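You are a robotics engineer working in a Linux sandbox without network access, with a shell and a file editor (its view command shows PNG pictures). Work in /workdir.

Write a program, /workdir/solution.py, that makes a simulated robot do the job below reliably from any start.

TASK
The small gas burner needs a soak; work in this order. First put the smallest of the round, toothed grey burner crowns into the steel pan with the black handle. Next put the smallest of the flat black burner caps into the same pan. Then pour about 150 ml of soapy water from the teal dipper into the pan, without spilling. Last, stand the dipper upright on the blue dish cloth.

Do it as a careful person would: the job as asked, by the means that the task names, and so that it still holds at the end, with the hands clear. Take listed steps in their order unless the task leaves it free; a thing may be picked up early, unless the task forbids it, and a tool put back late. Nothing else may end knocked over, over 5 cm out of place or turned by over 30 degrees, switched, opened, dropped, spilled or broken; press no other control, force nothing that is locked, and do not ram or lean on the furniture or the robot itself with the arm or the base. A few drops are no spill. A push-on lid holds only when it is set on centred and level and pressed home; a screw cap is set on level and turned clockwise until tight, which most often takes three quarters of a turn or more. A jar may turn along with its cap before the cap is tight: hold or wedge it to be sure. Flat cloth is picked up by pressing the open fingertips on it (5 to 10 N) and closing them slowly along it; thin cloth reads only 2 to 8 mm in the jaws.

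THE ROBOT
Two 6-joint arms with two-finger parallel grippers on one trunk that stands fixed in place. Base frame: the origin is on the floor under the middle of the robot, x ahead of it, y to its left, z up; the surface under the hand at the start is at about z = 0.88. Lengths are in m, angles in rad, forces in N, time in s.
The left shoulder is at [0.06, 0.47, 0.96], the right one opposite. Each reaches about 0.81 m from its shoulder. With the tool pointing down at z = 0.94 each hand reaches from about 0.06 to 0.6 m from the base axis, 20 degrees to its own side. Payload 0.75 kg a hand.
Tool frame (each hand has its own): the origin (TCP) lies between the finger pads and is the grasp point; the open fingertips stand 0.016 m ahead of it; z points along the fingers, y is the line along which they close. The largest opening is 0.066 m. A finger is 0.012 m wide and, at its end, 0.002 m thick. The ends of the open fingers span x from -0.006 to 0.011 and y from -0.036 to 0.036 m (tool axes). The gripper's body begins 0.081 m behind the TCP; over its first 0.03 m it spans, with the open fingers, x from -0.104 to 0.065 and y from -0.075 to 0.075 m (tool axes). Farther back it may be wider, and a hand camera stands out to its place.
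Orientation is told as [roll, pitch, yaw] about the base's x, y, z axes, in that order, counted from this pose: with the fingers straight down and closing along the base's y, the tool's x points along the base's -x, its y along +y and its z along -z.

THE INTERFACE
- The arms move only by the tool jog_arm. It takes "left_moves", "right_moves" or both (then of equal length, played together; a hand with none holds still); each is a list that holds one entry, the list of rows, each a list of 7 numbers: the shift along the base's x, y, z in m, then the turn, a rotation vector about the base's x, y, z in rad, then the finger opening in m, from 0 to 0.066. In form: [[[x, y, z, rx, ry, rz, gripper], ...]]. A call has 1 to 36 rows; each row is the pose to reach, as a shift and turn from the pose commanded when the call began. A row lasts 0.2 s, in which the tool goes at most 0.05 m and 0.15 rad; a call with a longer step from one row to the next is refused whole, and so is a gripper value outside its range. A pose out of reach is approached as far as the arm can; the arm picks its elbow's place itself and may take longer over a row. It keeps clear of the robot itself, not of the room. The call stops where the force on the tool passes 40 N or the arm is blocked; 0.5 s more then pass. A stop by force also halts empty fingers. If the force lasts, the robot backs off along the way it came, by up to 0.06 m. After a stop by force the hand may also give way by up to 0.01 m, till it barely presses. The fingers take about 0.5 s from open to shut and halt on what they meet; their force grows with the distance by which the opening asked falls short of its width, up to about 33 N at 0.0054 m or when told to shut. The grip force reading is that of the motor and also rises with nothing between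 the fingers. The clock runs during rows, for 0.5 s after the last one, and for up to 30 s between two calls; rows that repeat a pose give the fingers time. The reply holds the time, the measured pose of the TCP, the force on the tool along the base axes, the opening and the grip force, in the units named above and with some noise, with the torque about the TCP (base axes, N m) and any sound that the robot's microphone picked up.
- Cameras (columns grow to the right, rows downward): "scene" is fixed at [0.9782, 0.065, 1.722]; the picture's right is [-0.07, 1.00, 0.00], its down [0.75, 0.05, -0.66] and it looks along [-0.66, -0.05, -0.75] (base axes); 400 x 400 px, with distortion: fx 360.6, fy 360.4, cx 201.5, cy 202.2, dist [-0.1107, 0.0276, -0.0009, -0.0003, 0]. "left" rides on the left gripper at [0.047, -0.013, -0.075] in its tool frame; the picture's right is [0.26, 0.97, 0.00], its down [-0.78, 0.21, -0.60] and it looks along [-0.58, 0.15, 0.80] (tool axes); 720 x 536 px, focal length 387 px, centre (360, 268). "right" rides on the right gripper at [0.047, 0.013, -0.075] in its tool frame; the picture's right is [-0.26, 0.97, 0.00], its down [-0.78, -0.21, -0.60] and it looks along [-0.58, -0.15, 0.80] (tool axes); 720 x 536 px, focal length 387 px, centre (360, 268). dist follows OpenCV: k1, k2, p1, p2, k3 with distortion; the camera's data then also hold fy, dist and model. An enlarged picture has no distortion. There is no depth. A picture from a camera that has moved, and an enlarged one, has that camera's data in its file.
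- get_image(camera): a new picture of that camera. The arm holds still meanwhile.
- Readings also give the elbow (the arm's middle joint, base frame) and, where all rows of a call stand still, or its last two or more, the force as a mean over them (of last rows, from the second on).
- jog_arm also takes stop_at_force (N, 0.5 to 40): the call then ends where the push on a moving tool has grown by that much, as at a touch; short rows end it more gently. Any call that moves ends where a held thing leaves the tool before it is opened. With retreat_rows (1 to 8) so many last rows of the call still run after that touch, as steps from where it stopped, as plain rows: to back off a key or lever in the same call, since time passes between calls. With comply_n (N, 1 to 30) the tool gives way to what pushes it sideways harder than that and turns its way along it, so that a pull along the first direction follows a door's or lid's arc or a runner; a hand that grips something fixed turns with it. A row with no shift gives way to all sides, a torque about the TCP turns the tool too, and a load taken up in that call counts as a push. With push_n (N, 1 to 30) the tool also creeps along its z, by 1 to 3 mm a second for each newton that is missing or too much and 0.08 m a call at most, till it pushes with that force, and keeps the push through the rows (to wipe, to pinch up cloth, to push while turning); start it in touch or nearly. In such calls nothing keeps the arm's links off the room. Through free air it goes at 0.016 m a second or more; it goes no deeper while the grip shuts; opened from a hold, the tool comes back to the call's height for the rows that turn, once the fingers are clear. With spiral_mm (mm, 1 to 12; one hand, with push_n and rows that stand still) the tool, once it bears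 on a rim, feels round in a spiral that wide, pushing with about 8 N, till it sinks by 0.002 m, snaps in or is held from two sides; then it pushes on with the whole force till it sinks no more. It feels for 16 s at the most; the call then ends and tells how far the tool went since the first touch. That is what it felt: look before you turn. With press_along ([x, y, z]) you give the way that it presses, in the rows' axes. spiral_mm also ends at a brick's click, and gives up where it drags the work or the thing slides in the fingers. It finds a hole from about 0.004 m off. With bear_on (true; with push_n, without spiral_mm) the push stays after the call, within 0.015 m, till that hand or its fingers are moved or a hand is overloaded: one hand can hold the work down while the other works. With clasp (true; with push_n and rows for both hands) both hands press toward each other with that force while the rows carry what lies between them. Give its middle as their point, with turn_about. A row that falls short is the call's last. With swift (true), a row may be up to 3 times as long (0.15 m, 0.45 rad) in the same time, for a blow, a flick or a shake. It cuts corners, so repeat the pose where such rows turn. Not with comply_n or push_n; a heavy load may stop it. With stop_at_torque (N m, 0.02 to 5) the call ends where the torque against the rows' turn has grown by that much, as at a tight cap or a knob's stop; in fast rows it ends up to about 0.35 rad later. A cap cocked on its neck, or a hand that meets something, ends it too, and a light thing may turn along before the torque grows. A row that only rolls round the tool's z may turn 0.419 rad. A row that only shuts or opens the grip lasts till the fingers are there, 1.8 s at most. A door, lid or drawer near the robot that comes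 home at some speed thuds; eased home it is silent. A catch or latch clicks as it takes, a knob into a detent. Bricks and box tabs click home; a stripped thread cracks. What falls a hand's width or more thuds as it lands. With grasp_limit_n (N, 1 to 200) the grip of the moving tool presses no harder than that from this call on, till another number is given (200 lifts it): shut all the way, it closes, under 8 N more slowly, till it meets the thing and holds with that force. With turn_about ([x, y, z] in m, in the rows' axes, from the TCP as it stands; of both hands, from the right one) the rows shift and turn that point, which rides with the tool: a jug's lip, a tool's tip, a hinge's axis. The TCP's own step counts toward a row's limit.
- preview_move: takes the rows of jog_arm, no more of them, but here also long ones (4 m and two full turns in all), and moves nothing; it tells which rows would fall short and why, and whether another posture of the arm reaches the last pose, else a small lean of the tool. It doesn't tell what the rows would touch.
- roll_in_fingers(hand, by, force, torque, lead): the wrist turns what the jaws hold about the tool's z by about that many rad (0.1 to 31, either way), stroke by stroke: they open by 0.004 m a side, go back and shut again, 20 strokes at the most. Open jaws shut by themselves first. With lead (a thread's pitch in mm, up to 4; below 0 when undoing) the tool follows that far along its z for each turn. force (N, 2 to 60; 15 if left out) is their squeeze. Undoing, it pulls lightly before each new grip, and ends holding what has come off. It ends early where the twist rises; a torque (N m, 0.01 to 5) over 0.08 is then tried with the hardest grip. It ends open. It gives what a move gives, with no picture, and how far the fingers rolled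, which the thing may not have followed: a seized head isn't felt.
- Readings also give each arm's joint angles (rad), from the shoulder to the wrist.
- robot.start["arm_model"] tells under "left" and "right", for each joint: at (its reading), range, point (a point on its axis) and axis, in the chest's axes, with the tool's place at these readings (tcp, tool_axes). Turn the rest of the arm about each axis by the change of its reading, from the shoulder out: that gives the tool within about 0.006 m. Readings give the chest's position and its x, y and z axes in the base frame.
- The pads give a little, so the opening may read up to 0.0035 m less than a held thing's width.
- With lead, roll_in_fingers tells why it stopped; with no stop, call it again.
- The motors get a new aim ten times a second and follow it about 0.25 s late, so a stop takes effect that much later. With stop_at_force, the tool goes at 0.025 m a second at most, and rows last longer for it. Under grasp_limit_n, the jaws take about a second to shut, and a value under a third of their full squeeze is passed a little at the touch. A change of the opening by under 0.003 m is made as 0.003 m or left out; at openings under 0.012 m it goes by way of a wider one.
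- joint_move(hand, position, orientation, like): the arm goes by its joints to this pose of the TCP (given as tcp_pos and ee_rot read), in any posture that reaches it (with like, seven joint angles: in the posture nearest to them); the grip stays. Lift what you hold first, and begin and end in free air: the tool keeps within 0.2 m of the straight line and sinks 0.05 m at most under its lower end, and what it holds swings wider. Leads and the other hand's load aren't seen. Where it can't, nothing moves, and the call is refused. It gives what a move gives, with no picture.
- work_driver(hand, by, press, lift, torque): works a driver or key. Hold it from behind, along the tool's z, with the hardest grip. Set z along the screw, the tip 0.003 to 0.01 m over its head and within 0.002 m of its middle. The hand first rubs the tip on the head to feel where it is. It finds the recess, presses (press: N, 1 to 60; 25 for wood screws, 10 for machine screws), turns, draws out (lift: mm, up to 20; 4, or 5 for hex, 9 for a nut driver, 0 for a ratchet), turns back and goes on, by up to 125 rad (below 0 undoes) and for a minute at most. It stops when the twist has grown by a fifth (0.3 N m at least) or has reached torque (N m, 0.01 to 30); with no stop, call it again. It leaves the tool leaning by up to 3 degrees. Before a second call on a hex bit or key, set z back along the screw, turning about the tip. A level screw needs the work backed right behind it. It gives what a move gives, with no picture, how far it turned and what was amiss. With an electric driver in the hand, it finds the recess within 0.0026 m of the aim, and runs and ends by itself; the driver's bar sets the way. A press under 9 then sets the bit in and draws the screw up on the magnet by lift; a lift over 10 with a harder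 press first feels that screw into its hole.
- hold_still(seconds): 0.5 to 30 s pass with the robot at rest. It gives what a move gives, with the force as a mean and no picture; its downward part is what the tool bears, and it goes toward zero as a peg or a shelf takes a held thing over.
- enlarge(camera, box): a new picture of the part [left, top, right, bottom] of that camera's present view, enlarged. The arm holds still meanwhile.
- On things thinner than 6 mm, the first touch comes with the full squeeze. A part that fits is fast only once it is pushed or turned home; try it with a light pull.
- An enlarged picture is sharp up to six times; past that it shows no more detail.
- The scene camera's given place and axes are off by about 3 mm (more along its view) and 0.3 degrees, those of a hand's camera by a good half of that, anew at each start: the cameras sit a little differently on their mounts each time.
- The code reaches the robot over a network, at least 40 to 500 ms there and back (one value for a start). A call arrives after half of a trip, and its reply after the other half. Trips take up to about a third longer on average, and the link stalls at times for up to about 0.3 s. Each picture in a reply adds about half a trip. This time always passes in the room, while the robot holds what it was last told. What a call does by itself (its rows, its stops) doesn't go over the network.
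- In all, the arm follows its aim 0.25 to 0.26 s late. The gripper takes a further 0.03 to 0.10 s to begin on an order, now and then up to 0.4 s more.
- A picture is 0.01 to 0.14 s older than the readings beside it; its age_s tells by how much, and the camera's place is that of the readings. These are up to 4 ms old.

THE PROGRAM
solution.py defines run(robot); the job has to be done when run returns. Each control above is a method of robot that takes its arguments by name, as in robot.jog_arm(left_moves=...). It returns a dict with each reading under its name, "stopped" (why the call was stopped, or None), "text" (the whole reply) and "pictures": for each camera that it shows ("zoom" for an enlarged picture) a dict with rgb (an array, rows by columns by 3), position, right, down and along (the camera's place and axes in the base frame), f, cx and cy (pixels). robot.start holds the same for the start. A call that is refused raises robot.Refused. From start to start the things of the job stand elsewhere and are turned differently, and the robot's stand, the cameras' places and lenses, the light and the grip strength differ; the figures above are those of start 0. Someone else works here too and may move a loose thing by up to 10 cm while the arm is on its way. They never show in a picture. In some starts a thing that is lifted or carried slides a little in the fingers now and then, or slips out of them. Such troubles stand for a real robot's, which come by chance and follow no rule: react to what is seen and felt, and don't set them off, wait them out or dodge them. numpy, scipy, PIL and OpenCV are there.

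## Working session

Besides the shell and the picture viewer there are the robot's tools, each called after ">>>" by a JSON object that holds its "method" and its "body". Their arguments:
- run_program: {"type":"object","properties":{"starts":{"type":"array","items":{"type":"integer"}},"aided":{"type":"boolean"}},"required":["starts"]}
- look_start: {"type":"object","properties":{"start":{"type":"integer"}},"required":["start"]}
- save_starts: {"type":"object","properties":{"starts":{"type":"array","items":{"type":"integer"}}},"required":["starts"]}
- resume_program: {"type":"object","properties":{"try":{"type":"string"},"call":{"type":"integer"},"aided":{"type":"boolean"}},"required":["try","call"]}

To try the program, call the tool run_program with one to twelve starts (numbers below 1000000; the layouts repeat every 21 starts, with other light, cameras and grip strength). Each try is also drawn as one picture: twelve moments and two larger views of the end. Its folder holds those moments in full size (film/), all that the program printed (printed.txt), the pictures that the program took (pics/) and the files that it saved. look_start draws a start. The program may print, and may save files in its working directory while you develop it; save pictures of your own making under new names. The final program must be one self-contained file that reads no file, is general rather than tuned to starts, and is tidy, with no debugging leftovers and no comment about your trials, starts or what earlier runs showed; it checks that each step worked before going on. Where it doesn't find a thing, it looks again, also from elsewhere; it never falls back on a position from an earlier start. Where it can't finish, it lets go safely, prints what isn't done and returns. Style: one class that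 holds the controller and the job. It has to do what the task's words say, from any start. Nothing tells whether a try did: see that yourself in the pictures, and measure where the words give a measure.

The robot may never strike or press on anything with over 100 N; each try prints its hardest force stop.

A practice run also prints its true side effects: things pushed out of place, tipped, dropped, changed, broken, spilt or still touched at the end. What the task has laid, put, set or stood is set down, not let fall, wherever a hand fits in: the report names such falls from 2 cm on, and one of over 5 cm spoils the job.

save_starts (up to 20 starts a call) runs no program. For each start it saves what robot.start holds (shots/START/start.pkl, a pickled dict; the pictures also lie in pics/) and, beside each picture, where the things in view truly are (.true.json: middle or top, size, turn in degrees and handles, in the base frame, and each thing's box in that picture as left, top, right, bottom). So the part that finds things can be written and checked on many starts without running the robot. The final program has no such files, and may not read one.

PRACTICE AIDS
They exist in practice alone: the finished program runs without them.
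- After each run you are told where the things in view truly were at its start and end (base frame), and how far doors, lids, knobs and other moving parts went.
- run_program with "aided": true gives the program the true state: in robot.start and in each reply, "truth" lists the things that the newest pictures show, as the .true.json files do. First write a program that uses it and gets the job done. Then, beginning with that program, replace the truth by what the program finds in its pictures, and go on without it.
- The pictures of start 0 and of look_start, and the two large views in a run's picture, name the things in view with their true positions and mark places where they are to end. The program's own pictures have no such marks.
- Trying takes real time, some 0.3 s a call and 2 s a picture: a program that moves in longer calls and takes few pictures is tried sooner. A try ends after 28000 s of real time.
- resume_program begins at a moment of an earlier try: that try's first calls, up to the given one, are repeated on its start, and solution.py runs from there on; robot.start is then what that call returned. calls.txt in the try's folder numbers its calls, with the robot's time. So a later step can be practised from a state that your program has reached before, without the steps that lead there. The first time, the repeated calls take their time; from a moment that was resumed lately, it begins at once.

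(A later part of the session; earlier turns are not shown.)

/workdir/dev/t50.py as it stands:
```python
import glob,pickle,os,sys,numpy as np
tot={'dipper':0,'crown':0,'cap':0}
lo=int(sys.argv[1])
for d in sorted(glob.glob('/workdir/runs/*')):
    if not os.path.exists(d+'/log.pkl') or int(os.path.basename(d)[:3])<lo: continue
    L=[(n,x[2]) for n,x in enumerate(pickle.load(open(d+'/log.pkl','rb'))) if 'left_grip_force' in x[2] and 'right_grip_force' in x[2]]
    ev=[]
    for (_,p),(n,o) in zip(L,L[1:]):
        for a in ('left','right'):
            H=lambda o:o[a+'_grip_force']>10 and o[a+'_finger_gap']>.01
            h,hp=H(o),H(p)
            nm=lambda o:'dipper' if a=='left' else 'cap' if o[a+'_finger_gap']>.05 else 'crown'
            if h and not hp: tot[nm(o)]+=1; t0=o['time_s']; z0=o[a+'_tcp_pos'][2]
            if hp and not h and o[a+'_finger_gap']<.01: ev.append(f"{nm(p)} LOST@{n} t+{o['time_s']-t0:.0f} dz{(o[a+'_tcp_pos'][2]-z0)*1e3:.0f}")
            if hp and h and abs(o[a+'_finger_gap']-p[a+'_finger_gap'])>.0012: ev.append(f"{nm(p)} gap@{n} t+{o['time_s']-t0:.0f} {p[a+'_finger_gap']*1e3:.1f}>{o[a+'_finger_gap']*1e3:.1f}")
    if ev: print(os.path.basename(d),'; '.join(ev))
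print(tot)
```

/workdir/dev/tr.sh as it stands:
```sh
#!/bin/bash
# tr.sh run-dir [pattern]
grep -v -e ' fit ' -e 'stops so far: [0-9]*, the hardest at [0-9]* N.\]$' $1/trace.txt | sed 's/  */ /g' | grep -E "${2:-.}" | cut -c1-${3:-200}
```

```bash
cd /workdir/dev; python t50.py 32; ./tr.sh ../runs/032_start101 '(left|dipper|bring|!!|gauge|tip\(|plan_pour|>>|set_down)' 175 | sed -n '/grip(left, 0) /,$p' | head -75
```

```text
032_start101 crown LOST@38 t+2 dz22; cap LOST@95 t+2 dz21; cap LOST@126 t+2 dz21; cap LOST@158 t+9 dz38; dipper gap@231 t+13 19.2>24.3
032_start120 crown LOST@58 t+25 dz82
032_start48 cap LOST@76 t+19 dz93
{'dipper': 9, 'crown': 9, 'cap': 12}
 [226-226 t538 c0.0] grip(left, 0) -> None gap 0.0192 F [-8.3, 11.8, 0.2] z 0.9403
 [227-227 t538 c0.1] watch_dipper() -> view D <[0.3412 0.26 0.8807] y-68 l0.1> gap 0.0192
 [228-228 t542 c0.0] move(left, <[0.3778 0.1705 0.9683] y-67 l28.2>, 0.15, 0.006) -> None miss [ 1.3 -0.8 -2.4] [ 0.1 -0.1 -0.3] F [10.8, -11.3, -10.6] m 0.17
 [229-229 t542 c0.9] watch_dipper() -> None D <[0.345 0.255 0.9001] y-68 l3.3> gap 0.0192
 [203-229 t542 c2.9] take_dipper() -> None 
 [230-229 t542 c0.0] plan_pour() -> 0.5236 
 [233-233 t557 c0.1] watch_dipper() -> view D <[0.3139 0.1677 0.8839] y-153 l3.8> gap 0.0243
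 [234-235 t561 c0.0] move(left, <[0.2451 0.1213 0.9841] y-152 l35.2>, 0.3, 0.003) -> None miss [-1.9 1.3 -1.9] [ 0.3 0.4 -0.1] F [2.9, -14.9, -8.0] m 0.74
 [231-235 t561 c0.1] bring([..], 0.6) -> None D <[0.3233 0.1664 0.9028] y-154 l0.5> gap 0.0243
 [236-236 t561 c0.1] watch_dipper() -> view D <[0.3102 0.1623 0.8887] y-155 l9.9> gap 0.0243
 [237-237 t565 c0.0] move(left, <[0.242 0.1226 0.9794] y-150 l44.8>, 0.3, 0.004) -> None miss [ 0.5 -0.3 1.2] [-0. 0.3 0. ] F [0.8, 0.4, -1.1] m 0.70
 [238-238 t565 c0.0] watch_dipper() -> view D <[0.3228 0.1655 0.9008] y-154 l0.8> gap 0.0243
 [239-239 t568 c0.0] move(left, <[0.2422 0.1224 0.9645] y-150 l45.3>, 0.3, 0.004) -> None miss [ 0.6 0.8 -0. ] [-0.2 -0. 0.1] F [1.2, 1.8, -0.8] m 0.73
 [240-240 t568 c0.1] watch_dipper() -> view D <[0.3236 0.167 0.8861] y-154 l0.2> gap 0.0243
 [241-241 t570 c0.0] move(left, <[0.2425 0.1225 0.9573] y-150 l45.3>, 0.12) -> None miss [-1.6 -0.2 1. ] [ 0. -0.3 -0. ] F [-0.4, -0.1, 2.1] m 0.74
 [242-242 t570 c0.0] watch_dipper() -> view D <[0.3223 0.1669 0.8797] y-154 l0.2> gap 0.0243
 [243-243 t573 c0.0] grip(left, 0.066) -> None gap 0.066 F [-0.3, 0.0, 3.2] z 0.9596
 [244-244 t576 c0.0] move(left, <[0.1758 0.0953 1.0286] y-150 l46.4>, 0.5) -> None miss [-0.4 -0.1 -2.3] [-0. 1. -0.] F [2.2, 13.1, -3.6] m 0.46
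 [236-244 t576 c0.3] set_down(<[0.3233 0.1664 0.88 ] y-154 l0.0>) -> None 
 [230-244 t576] carry(<[ 0.3677 -0.1058 0.972 ] y120 l0.0>) !! the dipper slid in the hand
 [230-244 t576] hover(0.5236) !! the dipper slid in the hand
[203-244 t576] pour() !! the dipper slid in the hand
 [245-245 t583 c0.0] travel(left, <[0.26 0.4701 1.13 ] y180 l0.0>) -> None miss [0.9 2.8 2.4] [-0. -0.4 0.2] F [11.0, -1.6, 5.5] m 0.32
 [246-246 t585 c0.0] grip(left, 0.066) -> None gap 0.066 F [9.2, -0.6, 5.0] z 1.1324
 [248-248 t585 c0.1] look_for(dipper, [0.3223 0.1669 0.88 ], 0.02) -> True err [nan nan nan] yaw -151.0
 [248-248 t585 c0.1] find(dipper) -> None 
 [249-249 t593 c0.0] travel(left, <[0.1843 0.09 1.0498] y-151 l28.6>) -> None miss [-6.1 0.8 -2.9] [ 0.3 0.1 -0.4] F [0.5, -3.0, 5.9] m 0.44
 [250-250 t594 c0.0] move(left, <[0.1843 0.09 1.0498] y-151 l28.6>, 0.5, 0.003) -> None miss [-0.1 -1.1 1.8] [-0.1 0.1 -0.1] F [-1.8, 15.8, -6.8] m 0.43
 [251-251 t594 c0.2] sight(left, dipper) -> True err [nan nan nan] yaw 14.1 dq [ 0.1 0.4 -0.1 -0. 2.4 -1.3] T [ 3.2 -4.6 2.4] m [-0.3 -1.5 -0.4]
 [252-256 t617 c0.0] move(left, <[0.4544 0.2001 1.0102] y14 l28.6>, 0.5, 0.003) -> None miss [0.2 0.9 2.6] [-27.8 -6.8 -52.4] F [-0.6, -0.4, 2.3] m 0.02
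 [257-257 t617 c0.2] sight(left, dipper) -> True err [nan nan nan] yaw 12.8 dq [ 0.1 0.3 -0.1 -0. 2.4 -1.8] T [ 2.9 -4.1 1.6] m [-0.4 -1.1 -0.4]
 [258-260 t623 c0.0] move(left, <[0.4357 0.1923 0.975 ] y13 l28.6>, 0.4, 0.002) -> None miss [ 0.3 -0.8 3.8] [-26.6 -6.4 -50.1] F [9.2, -5.6, -1.7] m 0.01
 [261-261 t623 c0.3] look_for(dipper, [0.3215 0.1663 0.8798], 0.12) -> True err [nan nan nan] yaw -151.6
 [261-261 t623 c0.3] check_place(dipper, 0.012) -> None 
 [262-264 t630 c0.0] move(left, <[0.4147 0.1875 0.9355] y13 l28.6>, 0.4, 0.002) -> None miss [-2. -0.2 -1.1] [-26. -5.6 -48.6] F [19.0, -9.8, -0.6] m 0.02
 [265-265 t630 c0.3] look_for(dipper, [0.3215 0.1663 0.8798], 0.12) -> True err [nan nan nan] yaw -152.3
 [265-265 t630] check_place(dipper, 0.012) !! the dipper is not where it was
 [246-265 t630] take_dipper() !! the dipper is not where it was
[246-265 t630] pour() !! the dipper is not where it was
 [266-266 t635 c0.0] move(left, <[0.4504 0.2016 1.0259] y-49 l23.8>, 0.5) -> None miss [-0.1 -0.4 1.8] [-0.1 -0.3 -0.4] F [-22.2, 10.0, -8.3] m 0.06
 [267-268 t646 c0.0] travel(left, <[0.26 0.4701 1.13 ] y180 l0.0>) -> None miss [ 2. -1.5 2.8] [-0.1 -0.3 0. ] F [9.4, -1.8, 8.2] m 0.32
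 [269-269 t647 c0.0] grip(left, 0.066) -> None gap 0.066 F [8.1, -0.4, 7.4] z 1.1326
 [271-271 t647 c0.1] look_for(dipper, [0.3073 0.1654 0.88 ], 0.02) -> True err [nan nan nan] yaw -152.2
 [271-271 t647 c0.1] find(dipper) -> None 
 [272-272 t655 c0.0] travel(left, <[0.1677 0.0922 1.0498] y-152 l28.6>) -> None miss [-3.6 0.5 0.4] [-0.2 -0.1 -0.4] F [-0.7, -0.6, 5.7] m 0.43
 [273-273 t656 c0.0] move(left, <[0.1677 0.0922 1.0498] y-152 l28.6>, 0.5, 0.003) -> None miss [ 1.4 -1.4 0.1] [-0.2 -0.1 0.2] F [-2.3, 15.5, -5.6] m 0.43
 [274-274 t656 c0.2] sight(left, dipper) -> True err [nan nan nan] yaw 13.5 dq [ 0.1 0.3 -0.1 -0. 2.4 -1.8] T [ 2.7 -4.1 1.7] m [-0.4 -1.1 -0.4]
 [275-279 t679 c0.0] move(left, <[0.4403 0.1977 1.0106] y14 l28.6>, 0.5, 0.003) -> None miss [ 0.3 1.6 -1.3] [-27.7 -6.4 -52. ] F [0.4, -0.4, 2.0] m 0.02
 [280-280 t679 c0.2] sight(left, dipper) -> True err [nan nan nan] yaw 12.3 dq [ 0.1 0.2 -0.1 -0.1 2.4 -2. ] T [ 2.6 -4. 1.4] m [-0.4 -0.9 -0.3]
 [281-283 t686 c0.0] move(left, <[0.4214 0.1906 0.975 ] y12 l28.6>, 0.4, 0.002) -> None miss [-1.5 0.2 -1.4] [-26.6 -5.6 -50.2] F [18.5, -10.7, 0.9] m 0.02
 [284-284 t686 c0.3] look_for(dipper, [0.3069 0.1657 0.8798], 0.12) -> True err [nan nan nan] yaw -152.8
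 [284-284 t686 c0.3] check_place(dipper, 0.012) -> None 
 [285-287 t692 c0.0] move(left, <[0.4003 0.1861 0.9355] y12 l28.6>, 0.4, 0.002) -> None miss [-0.2 0.8 -1.5] [-26. -5.7 -48.5] F [3.0, -1.9, 4.9] m 0.02
 [288-288 t692 c0.3] look_for(dipper, [0.3069 0.1657 0.8798], 0.12) -> True err [nan nan nan] yaw -153.7
 [288-288 t692] check_place(dipper, 0.012) !! the dipper is not where it was
 [269-288 t692] take_dipper() !! the dipper is not where it was
[269-288 t692] pour() !! the dipper is not where it was
 [289-289 t697 c0.0] move(left, <[0.4374 0.2012 1.0256] y-49 l23.5>, 0.5) -> None miss [ 0.1 1.5 -0.4] [0.1 0. 0. ] F [-12.7, 5.7, -4.2] m 0.06
 [290-291 t708 c0.0] travel(left, <[0.26 0.4701 1.13 ] y180 l0.0>) -> None miss [ 0.3 -0.1 2. ] [ 0.1 -0.6 0.3] F [8.9, -0.1, 7.7] m 0.32
 [292-292 t710 c0.0] grip(left, 0.066) -> None gap 0.066 F [6.4, -1.0, 4.8] z 1.1317
 [294-294 t710 c0.1] look_for(dipper, [0.2938 0.1646 0.88 ], 0.02) -> True err [nan nan nan] yaw -153.7
 [294-294 t710 c0.1] find(dipper) -> None 
 [295-295 t717 c0.0] travel(left, <[0.1525 0.0948 1.0498] y-154 l28.6>) -> None miss [-5.9 -0.7 -0.2] [-0.3 -0. -0. ] F [-0.4, -1.5, 5.5] m 0.43
 [296-296 t724 c0.0] travel(left, <[0.26 0.4701 1.13 ] y180 l0.0>) -> None miss [0.5 0.5 0.6] [ 0.2 -0.3 0. ] F [6.7, -1.5, 3.3] m 0.32
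 [297-297 t726 c0.0] grip(left, 0.066) -> None gap 0.066 F [6.6, -1.1, 3.0] z 1.1300
 [299-299 t726 c0.1] look_for(dipper, [0.2942 0.1648 0.88 ], 0.02) -> True err [nan nan nan] yaw -153.7
 [299-299 t726 c0.1] find(dipper) -> None 
 [300-300 t734 c0.0] travel(left, <[0.1526 0.0948 1.0498] y-154 l28.6>) -> None miss [-0. 0.9 -0.1] [0.2 0.2 0.1] F [-0.1, -1.3, 5.4] m 0.43
 [301-301 t735 c0.0] move(left, <[0.1526 0.0948 1.0498] y-154 l28.6>, 0.5, 0.003) -> None miss [-0. 0.5 -1.6] [0.4 0.2 0.1] F [0.2, -0.7, 5.0] m 0.43
 [302-302 t735 c0.2] sight(left, dipper) -> True err [nan nan nan] yaw 13.5 dq [ 0.2 0.2 -0.1 -0.1 2.4 -2. ] T [ 2.6 -3.9 1.4] m [-0.4 -0.9 -0.3]
 [303-307 t758 c0.0] move(left, <[0.4262 0.1961 1.0105] y14 l28.6>, 0.5, 0.003) -> None miss [-0.1 0.7 -1.1] [-28. -6.5 -52.2] F [-13.3, 5.9, -1.6] m 0.02
 [308-308 t758 c0.2] sight(left, dipper) -> True err [nan nan nan] yaw 14.2 dq [ 0.1 0.2 -0.1 -0.1 2.4 -2.1] T [ 2.5 -3.9 1.1] m [-0.3 -0.8 -0.3]
 [309-311 t764 c0.0] move(left, <[0.4064 0.1933 0.975 ] y14 l28.6>, 0.4, 0.002) -> None miss [-0.3 1.2 -0. ] [-27.3 -6.8 -51. ] F [19.3, -11.6, 1.1] m 0.02
 [312-312 t764 c0.3] look_for(dipper, [0.2928 0.1645 0.8798], 0.12) -> True err [nan nan nan] yaw -153.8
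 [312-312 t764 c0.3] check_place(dipper, 0.012) -> None 
```

```bash
cd /workdir/dev; wc -l main.py harness.py; sed -n 1,420p main.py
```

```text
 1234 main.py
  102 harness.py
 1336 total
"""Puts the small burner's crown and cap into the pan, pours 150 ml of soapy water on them
and stands the dipper on the dish cloth."""
from contextlib import suppress
from types import SimpleNamespace as Record

import cv2
import numpy as np
from numpy.linalg import inv, norm
from scipy.ndimage import maximum_filter1d
from scipy.optimize import least_squares
from scipy.spatial.transform import Rotation

TABLE = 0.88
TABLE_EDGE = 0.23
# Beyond this depth the worktop is taken to be crowded.
BARE_DEPTH = 0.49
TRAVEL_HEIGHT = 1.06
SKIM_HEIGHT = 0.025
OPEN = 0.066
PINCH_PITCH = 0.25
LETTING_GO = 0.006
LEANING = 0.027
WANTED_ML = 150.0
UP = np.array([0.0, 0.0, 1.0])
TOOL_DOWN = np.diag([-1.0, 1.0, -1.0])
STOP_ROOM = 0.09
STRAIGHTEST_ELBOW = 0.36
BENT_ELBOW = 1.15
EASY_REACH = 0.582
# The joints sag by so many radians for each metre of the hand's lever; friction grows with what they bear.
SOFTNESS = np.array([0, 0.055, 0.01, 0.028, 0.018, 0])
LOADED_SOFTNESS = np.array([0, 0.08, 0.022, 0.144, 0.087, 0])
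JOINT_PLAY = np.array([0.0025, 0.007, 0.0053, 0.0017, 0.003, 0.0028])
PLAY_PER_SAG = np.array([0, 0.38, 0.27, 0.2, 0, 0])
TRIES = 10


# ------------------------------------------------------------------ geometry

def turn(vector):
    return Rotation.from_rotvec(vector).as_matrix()


def turn_vector(matrix):
    return Rotation.from_matrix(matrix).as_rotvec()


def heading(angle):
    angle = np.asarray(angle, float)
    return np.stack([np.cos(angle), np.sin(angle), 0 * angle], -1)


def bearing(start, end):
    return np.arctan2(end[1] - start[1], end[0] - start[0])


def wrap(angle):
    return (angle + np.pi) % (2 * np.pi) - np.pi


def pose(position=(0, 0, 0), rotation=np.eye(3)):
    frame = np.zeros(np.broadcast_shapes(np.shape(position)[:-1], rotation.shape[:-2]) + (4, 4))
    frame[..., :3, :3], frame[..., :3, 3], frame[..., 3, 3] = rotation, position, 1
    return frame


def standing(position, yaw=0.0, height=TABLE):
    return pose([position[0], position[1], height], turn(UP * yaw))


def origin(frame):
    return frame[..., :3, 3]


def yaw_of(frame):
    return np.arctan2(frame[1, 0], frame[0, 0])


def apart(one, other):
    return norm(origin(one)[:2] - origin(other)[:2])


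def apply(frame, points):
    return points @ np.swapaxes(frame[..., :3, :3], -1, -2) + origin(frame)[..., None, :]


def between(start, end, count=24):
    share = np.linspace(0, 1, count)[:, None]
    spin = turn_vector(end[:3, :3] @ start[:3, :3].T)
    return pose(origin(start) + share * (origin(end) - origin(start)), turn(share * spin) @ start[:3, :3])


def rings(*radius_and_height, count=72):
    circle = heading(np.arange(count) * 2 * np.pi / count)
    return np.vstack([circle * radius + UP * height for radius, height in radius_and_height])


def finger(gap, side):
    """Corners of one finger's cross-sections from its tip to its root, in the tool's frame."""
    return np.array([[0.002 + edge * (0.007 + 0.31 * back), side * (gap / 2 + out), 0.016 - back]
                     for back in np.linspace(0, 0.072, 10) for edge in (-1, 1)
                     for out in (0.1 * back, 0.002 + 0.375 * back)])


def block(*spans):
    return np.stack(np.meshgrid(*spans), -1).reshape(-1, 3)


def hand_parts(gap):
    return [finger(gap, -1), finger(gap, 1), block((-0.03, 0.065), (-0.075, 0.075), (-0.16, -0.078)),
            block((-0.104, -0.03), (-0.025, 0.025), (-0.125, -0.078))]


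def fingers(gap):
    return np.vstack([finger(gap, -1), finger(gap, 1)])


PALM = block(np.linspace(-0.104, 0.065, 12), np.linspace(-0.075, 0.075, 7), -0.078)


# ------------------------------------------------------------------ kinematics

def chain(arm, angles):
    """The tool's frames at rows of joint angles, and their Jacobians."""
    frame, axes, points = pose(np.zeros((len(angles), 3))), [], []
    for axis, point, angle in zip(arm.axes, arm.points, (angles - arm.home).T):
        axes.append(frame[:, :3, :3] @ axis)
        points.append(frame[:, :3, :3] @ point + origin(frame))
        rotation = turn(angle[:, None] * axis)
        frame = frame @ pose(point - rotation @ point, rotation)
    frame, axes = frame @ arm.tool, np.stack(axes, 1)
    sweeps = np.cross(axes, origin(frame)[:, None] - np.stack(points, 1))
    return frame, np.concatenate([sweeps, 0.2 * axes], 2).transpose(0, 2, 1)


def true_tool(arm, angles):
    return pose(arm.shift) @ chain(arm, np.atleast_2d(angles) + arm.offsets)[0]


def solve(arm, frames):
    """Joint readings that truly bring the tool to the frames; not numbers where it cannot get."""
    frames = pose(-arm.shift) @ np.reshape(frames, (-1, 4, 4))
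    angles = np.tile([0, 0, 1.3, 0, 1.5, 0.0], (len(frames), 1))
    way = origin(frames) - arm.points[1]
    angles[:, 0] = np.arctan2(way[:, 1], way[:, 0])
    for _ in range(30):
        reached, jacobian = chain(arm, angles)
        spin = turn_vector(frames[:, :3, :3] @ reached[:, :3, :3].transpose(0, 2, 1))
        miss = np.c_[origin(frames) - origin(reached), 0.2 * spin]
        if np.abs(miss).max() < 1e-5:
            break
        across = jacobian.transpose(0, 2, 1)
        step = np.linalg.solve(across @ jacobian + 1e-5 * np.eye(6), across @ miss[..., None])[..., 0]
        angles += step / np.maximum(1, np.abs(step).max(1, keepdims=True) / 0.4)
    angles -= arm.offsets
    angles[:, 5] = wrap(angles[:, 5])
    angles[norm(miss, axis=1) > 1e-3] = np.nan
    return angles


def continuous(roll, angles):
    """Paths of joint angles with the wrist's roll going on from `roll` without a jump."""
    angles = angles.copy()
    steps = wrap(np.diff(angles[..., 5], axis=-1, prepend=roll))
    angles[..., 5] = roll + np.cumsum(steps, -1)
    return angles


def give(arm, angles):
    """How far the joints sag at rows of angles, and how far friction holds them back."""
    sag = -chain(arm, angles)[1][:, 2] * (LOADED_SOFTNESS if arm.holding is DIPPER else SOFTNESS)
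    return sag, JOINT_PLAY + PLAY_PER_SAG * np.abs(sag)


def margin(arm, angles):
    """How far the joints stay from their stops."""
    return np.nan_to_num(np.minimum(angles - arm.limits[0], arm.limits[1] - angles).min(-1), nan=-1.0)


# ------------------------------------------------------------------ pictures

def view_of(picture):
    axes = Rotation.from_matrix(np.c_[picture['right'], picture['down'], picture['along']]).as_matrix()
    return Record(rgb=picture['rgb'], frame=pose(picture['position'], axes), dist=picture.get('dist', (0, 0)),
                  focal=np.array([picture['f'], picture.get('fy', picture['f'])]),
                  centre=np.array([picture['cx'], picture['cy']]),
                  free=np.pad(np.ones(np.subtract(picture['rgb'].shape[:2], 4), np.float32), 2))


def project(view, points):
    local = (points - origin(view.frame)) @ view.frame[:3, :3]
    ray = local[..., :2] / np.maximum(local[..., 2:], 1e-3)
    square = np.minimum((ray ** 2).sum(-1, keepdims=True), 1.5)
    return ray * (1 + view.dist[0] * square + view.dist[1] * square ** 2) * view.focal + view.centre


def pixel_size(view, point):
    return norm(point - origin(view.frame)) / view.focal[0]


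def sample(image, pixels):
    pixels = np.clip(pixels - 0.5, -1e4, 1e4).astype(np.float32)
    return cv2.remap(image, pixels[..., 0], pixels[..., 1], cv2.INTER_LINEAR, borderMode=cv2.BORDER_REPLICATE)


def cover(view, points, border):
    """Marks the part of a picture that a convex body hides."""
    hull = cv2.convexHull(np.int32(np.clip(project(view, points), -1e4, 1e4)))
    cv2.fillConvexPoly(view.free, hull, 0)
    cv2.polylines(view.free, [hull], True, 0, 2 * border)


def level_grid(middle, height, half, step):
    span = np.arange(-half, half + 1e-9, step)
    return np.stack(np.broadcast_arrays(middle[0] + span[:, None], middle[1] + span, height), -1)


def darkness(view):
    grey = view.rgb.mean(2, dtype=np.float32)
    return -grey / max(np.percentile(grey, 80), 30)


def tealness(view):
    return view.rgb @ np.float32([-1, 2, -1]) / 120


def ring_score(image, free, radius, soft, signed):
    """How much of a circle of this radius (in cells) round each cell runs along an edge."""
    smooth = cv2.GaussianBlur(image, (0, 0), 1.0)
    slope = -np.gradient(smooth, axis=0) - 1j * np.gradient(smooth, axis=1)
    slope = free * slope / (np.abs(slope) + soft)
    span = np.arange(-int(radius) - 3, int(radius) + 4)
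    offset = span[:, None] + 1j * span
    weight = np.exp(-0.5 * (np.abs(offset) - radius) ** 2)
    outward = offset / np.maximum(np.abs(offset), 1)
    terms = [(slope ** power, outward ** power * weight / weight.sum()) for power in ((1, 2) if signed else (2,))]
    return sum(cv2.filter2D(np.float32(part(field)), -1, np.float32(part(kernel)), borderType=cv2.BORDER_CONSTANT)
               for field, kernel in terms for part in (np.real, np.imag)) / len(terms)


def candidates(view, kind, middle, half):
    """Places within `half` of the middle where a thing of this kind may stand, the likeliest first."""
    step = 0.002
    cells = level_grid(middle, TABLE + kind.height, half + kind.radius + 0.01, step)
    pixels = project(view, cells)
    image = cv2.GaussianBlur(kind.image(view), (0, 0), max(0.3, 0.4 * step / pixel_size(view, middle)))
    score = ring_score(sample(image, pixels), sample(view.free, pixels), kind.radius / step, kind.soft, kind.signed)
    score[np.abs(cells[..., :2] - middle[:2]).max(-1) > half] = 0
    best = (score >= cv2.dilate(score, np.ones((15, 15)))) & (score > 0.1)
    return cells[best][np.argsort(-score[best])]


def handle_direction(view, kind, place):
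    """The direction in which a bar of the handle's colour leaves the vessel, and how clearly it does."""
    angles = np.arange(0, 2 * np.pi, 0.02)
    axis = np.linspace(*kind.handle, 30)[7:-4]
    bar = heading(angles)[:, None] * axis[:, :1] + UP * axis[:, 2:] + [*place[:2], TABLE]
    aside = heading(angles + np.pi / 2)[:, None]
    coloured = np.float32(kind.image(view) > kind.handle_tone)
    coloured = cv2.GaussianBlur(coloured, (0, 0), 0.003 / pixel_size(view, place))
    left, middle, right = (sample(coloured, project(view, bar + aside * shift)) for shift in (-0.022, 0, 0.022))
    free = sample(view.free, project(view, bar))
    score = (free * middle * (1 - 0.6 * np.maximum(left, right))).mean(1) + 0.3 * (free * middle).min(1)
    score = cv2.GaussianBlur(np.tile(score, 3)[None], (0, 0), 3)[0, len(angles):-len(angles)]
    return wrap(angles[np.argmax(score)]), score.max()


def is_toothed(view, frame):
    image = cv2.GaussianBlur(darkness(view), (0, 0), max(0.7, 0.0005 / pixel_size(view, origin(frame))))
    circle = rings((0.018, CROWN.height + 0.005), count=240)
    profile = np.tile(sample(image, project(view, apply(frame, circle))[None]), 3)
    return np.median(np.abs(profile - cv2.GaussianBlur(profile, (0, 0), 4))) > 0.014


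def stands_free(view, frame):
    """Whether bright bare table shows round a dark part, as it does not round the big crown's inner ring."""
    around, part = (-sample(darkness(view), project(view, apply(frame, rings(ring)))[None])
                    for ring in ((0.042, 0), (0.015, 0.01)))
    return np.percentile(around, 70) > 1.5 * np.median(part)


def outline(view, frame, parts):
    """Points on the outline of a thing made of convex parts: (own points, pixels, outward normals)."""
    hulls, found = [], []
    for cloud, count in parts:
        corners = project(view, apply(frame, cloud)).astype(np.float32)
        hull = cv2.convexHull(corners, returnPoints=False)[:, 0]
        hulls.append(corners[hull])
        hull = np.r_[hull, hull[0]]
        way = np.r_[0, np.cumsum(norm(np.diff(corners[hull], axis=0), axis=1))]
        stops = np.arange(count) * way[-1] / count
        points = np.stack([np.interp(stops, way, axis) for axis in cloud[hull].T], -1)
        pixels = project(view, apply(frame, points))
        along = np.roll(pixels, -1, 0) - np.roll(pixels, 1, 0)
        found.append(np.c_[points, pixels, along[:, ::-1] * [1, -1] / (norm(along, axis=1, keepdims=True) + 1e-9)])
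    found = np.array([row for own, rows in zip(hulls, found) for row in rows
                      if all(hull is own or cv2.pointPolygonTest(hull, tuple(row[3:5]), True) < -2 for hull in hulls)])
    return found[:, :3], found[:, 3:5], found[:, 5:]


def edge_offsets(image, pixels, normals, reach, signed):
    """How far along each normal the image falls off most steeply, and by how much it falls there."""
    steps = np.arange(-int(reach) - 3, int(reach) + 3.1, 0.5)
    profile = sample(image, pixels[:, None] + normals[:, None] * steps[:, None])
    fall = profile[:, :-6] - profile[:, 6:]
    if not signed:
        fall = cv2.GaussianBlur(np.abs(fall), (7, 1), 0)
    steps = steps[3:-3]
    best = np.argmax(fall * (1 - 0.4 * (steps / steps[-1]) ** 2), axis=1)
    height = fall[np.arange(len(fall)), best]
    weight = np.maximum(fall - 0.6 * height[:, None], 0) * (np.abs(steps - steps[best, None]) <= 2.5) + 1e-12
    return weight @ steps / weight.sum(1), height


def fit(view, kind, frame, spread, reach, pivot=(0, 0, 0)):
    """Moves a thing's outline onto the picture's edges, which lie within `reach` of it. `spread` tells how far
    it may shift and turn about its `pivot`. Returns its frame and the share of its visible outline that was found."""
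    image = cv2.GaussianBlur(kind.image(view), (0, 0), 0.8)
    size, spread, change = pixel_size(view, origin(frame)), np.array(spread), np.zeros(6)

    def moved(x):
        about = frame @ pose(pivot)
        return pose(origin(about) + x[:3] * spread[:3], turn(x[3:] * spread[3:]) @ about[:3, :3]) @ inv(pose(pivot))

    def misses(x):
        return ((project(view, apply(moved(x), points)) - edges) * normals).sum(1)[seen] * size

    def cost(x):
        miss = misses(x) / max(reach / 5, 0.5 * size)
        return np.r_[np.sign(miss) * np.sqrt(np.log1p(miss ** 2)) * 0.7, x]

    for reach in np.geomspace(reach, 0.0015, 5):
        points, pixels, normals = outline(view, moved(change), kind.parts)
        offsets, falls = edge_offsets(image, pixels, normals, max(reach / size, 1.5), kind.signed)
        edges = pixels + normals * offsets[:, None]
        seen = (falls > kind.contrast) & (sample(view.free, edges[None])[0] > 0.99)
        change = least_squares(cost, change, max_nfev=12).x
    visible = max(sample(view.free, pixels[None]).sum(), 0.6 * len(points))
    return moved(change), np.sum(np.abs(misses(change)) < max(0.0009, size)) / visible


# ------------------------------------------------------------------ the things

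CROWN = Record(name='crown', gap=0.046, radius=0.023, height=0.015, top=0.02, handle=None, toothed=True,
               rim=0.012, tips=0.001,
               image=darkness, signed=True, soft=0.04, contrast=0.06, share=0.35, tilt_error=1.0,
               parts=[(rings((0.0236, 0.012), (0.0236, 0.014), (0.0213, 0.02)), 60)])
CAP = Record(name='cap', gap=0.053, radius=0.0265, height=0.003, top=0.005, handle=None, toothed=False,
             rim=0.001, tips=-0.003,
             image=darkness, signed=True, soft=0.04, contrast=0.1, share=0.55, tilt_error=0.02,
             parts=[(rings((0.0265, 0.0008), (0.0265, 0.0035), (0.0251, 0.005)), 60)])
PAN = Record(name='pan', radius=0.068, height=0.071, top=0.072, inside=0.064, floor=0.004,
             handle=np.array([[0.08, 0, 0.06], [0.21, 0, 0.087]]), handle_tone=-0.42,
             image=darkness, signed=False, soft=0.01, contrast=0.1, share=0.48, tilt_error=0.05,
             parts=[(np.vstack([rings((0.0682, 0.071)),
                                [[x, 40 * x * x - 0.076, 0.071] for x in (-0.008, 0, 0.008)]]), 100)])
DIPPER = Record(name='dipper', gap=0.02, radius=0.075, height=0.082, top=0.088,
                handle=np.array([[0.08, 0, 0.078], [0.2, 0, 0.084]]), handle_tone=0.45,
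                image=tealness, signed=True, soft=0.05, contrast=0.15, share=0.35, tilt_error=0.012,
                parts=[(rings((0.0752, 0.079), (0.0752, 0.082), (0.074, 0.083)), 100),
                       (rings((0.071, 0.078), (0.0563, 0.0025), (0.0538, 0)), 100),
                       (np.array([[x, side * width, z] for x, width, heights in
                                  ((0.08, 0.011, (0.0745, 0.0825)), (0.19, 0.0131, (0.0815, 0.0863)))
                                  for side in (-1, 1) for z in heights]), 60)])
KINDS = {kind.name: kind for kind in (CROWN, CAP, PAN, DIPPER)}
CLOTH_SIDE = 0.2

# The hand takes the dipper's handle from its sides, leaning back so that the handle's end bears under the hand.
HANDLE_ROTATION = turn(UP * np.pi) @ turn([0, -0.5, 0]) @ TOOL_DOWN
HANDLE_GRIP = pose(np.array([0.11, 0, 0.082]) + 0.03 * HANDLE_ROTATION[:, 2], HANDLE_ROTATION)
GRIPPED = np.array([0.11, 0, 0.078])
BEARING = np.array([0.185, 0, 0.084])
DIPPER_BOWL = np.vstack([rings((0.056, 0), (0.062, 0.03), (0.076, 0.08), count=24), rings((0.03, 0), count=8)])
DIPPER_BODY = np.vstack([DIPPER_BOWL, block(np.linspace(0.09, 0.207, 8), 0, 0.076)])
# A slow stream runs down the dipper's wall and leaves it at the foot, so foot and spout both go over the pan.
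DIPPER_FOOT = np.array([0, -0.056, 0])
DIPPER_LIP = np.array([0, -0.085, 0.083])
FOOT_BEHIND = 0.024
CARRY_HEIGHT = 1.0
DRY_TILT = 0.2
# The water stands over the lip before it runs: about so many millilitres stay in beyond what a level allows.
HELD_BACK = 106.0
# Water is this share of the volume that the cone under its visible edge has.
FILLED_SHARE = 0.885


def water_below(tilt, point):
    """Millilitres that the dipper holds under a level through its own `point` when it is tilted to its spout."""
    heights = np.arange(0.0025, 0.085, 0.001)
    radii = 0.0545 + 0.19 * heights
    cut = np.clip((point[1] + (point[2] - heights) / np.tan(max(tilt, 0.03))) / radii, -1, 1)
    return FILLED_SHARE * 1000 * np.sum(radii ** 2 * (np.pi - np.arccos(cut) + cut * np.sqrt(1 - cut ** 2)))


def water_line(view, frame):
    """Height of the water over the dipper's foot at points round its wall; not numbers where it is hidden."""
    angles = np.radians(np.arange(-60, 241, 2.0))
    heights = np.arange(0.076, 0.025, -0.00025)
    wall = apply(frame, heading(angles)[:, None] * (0.0545 + 0.19 * heights)[:, None] + UP * heights[:, None])
    colours = sample(cv2.GaussianBlur(view.rgb.astype(np.float32), (0, 0), 0.8), project(view, wall))
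    teal = colours[..., 0] < 0.55 * colours[..., 1]
    dry = np.clip(np.argmin(teal, axis=1), 0, len(heights) - 1)
    rows = np.arange(len(angles))
    toward = origin(view.frame) - origin(frame)
    facing = heading(angles) @ frame[:3, :3].T @ toward / norm(toward[:2]) < -0.35
    below = colours[rows, np.minimum(dry + 20, len(heights) - 1)].mean(1)
    good = facing & (dry > 4) & (below > 0.45 * np.median(below[facing]))
    return np.where(good, (wall[rows, dry, 2] - origin(frame)[2]) / frame[2, 2], np.nan)


class Soak:
    """The controller of both arms and the job."""

    def __init__(self, robot):
        self.robot = robot
        self.left, self.right = self.describe('left'), self.describe('right')
        self.note(robot.start)
        self.scene = view_of(robot.start['pictures']['scene'])
        self.scene_shift = np.zeros(3)
        self.places, self.marks = {}, {}
```

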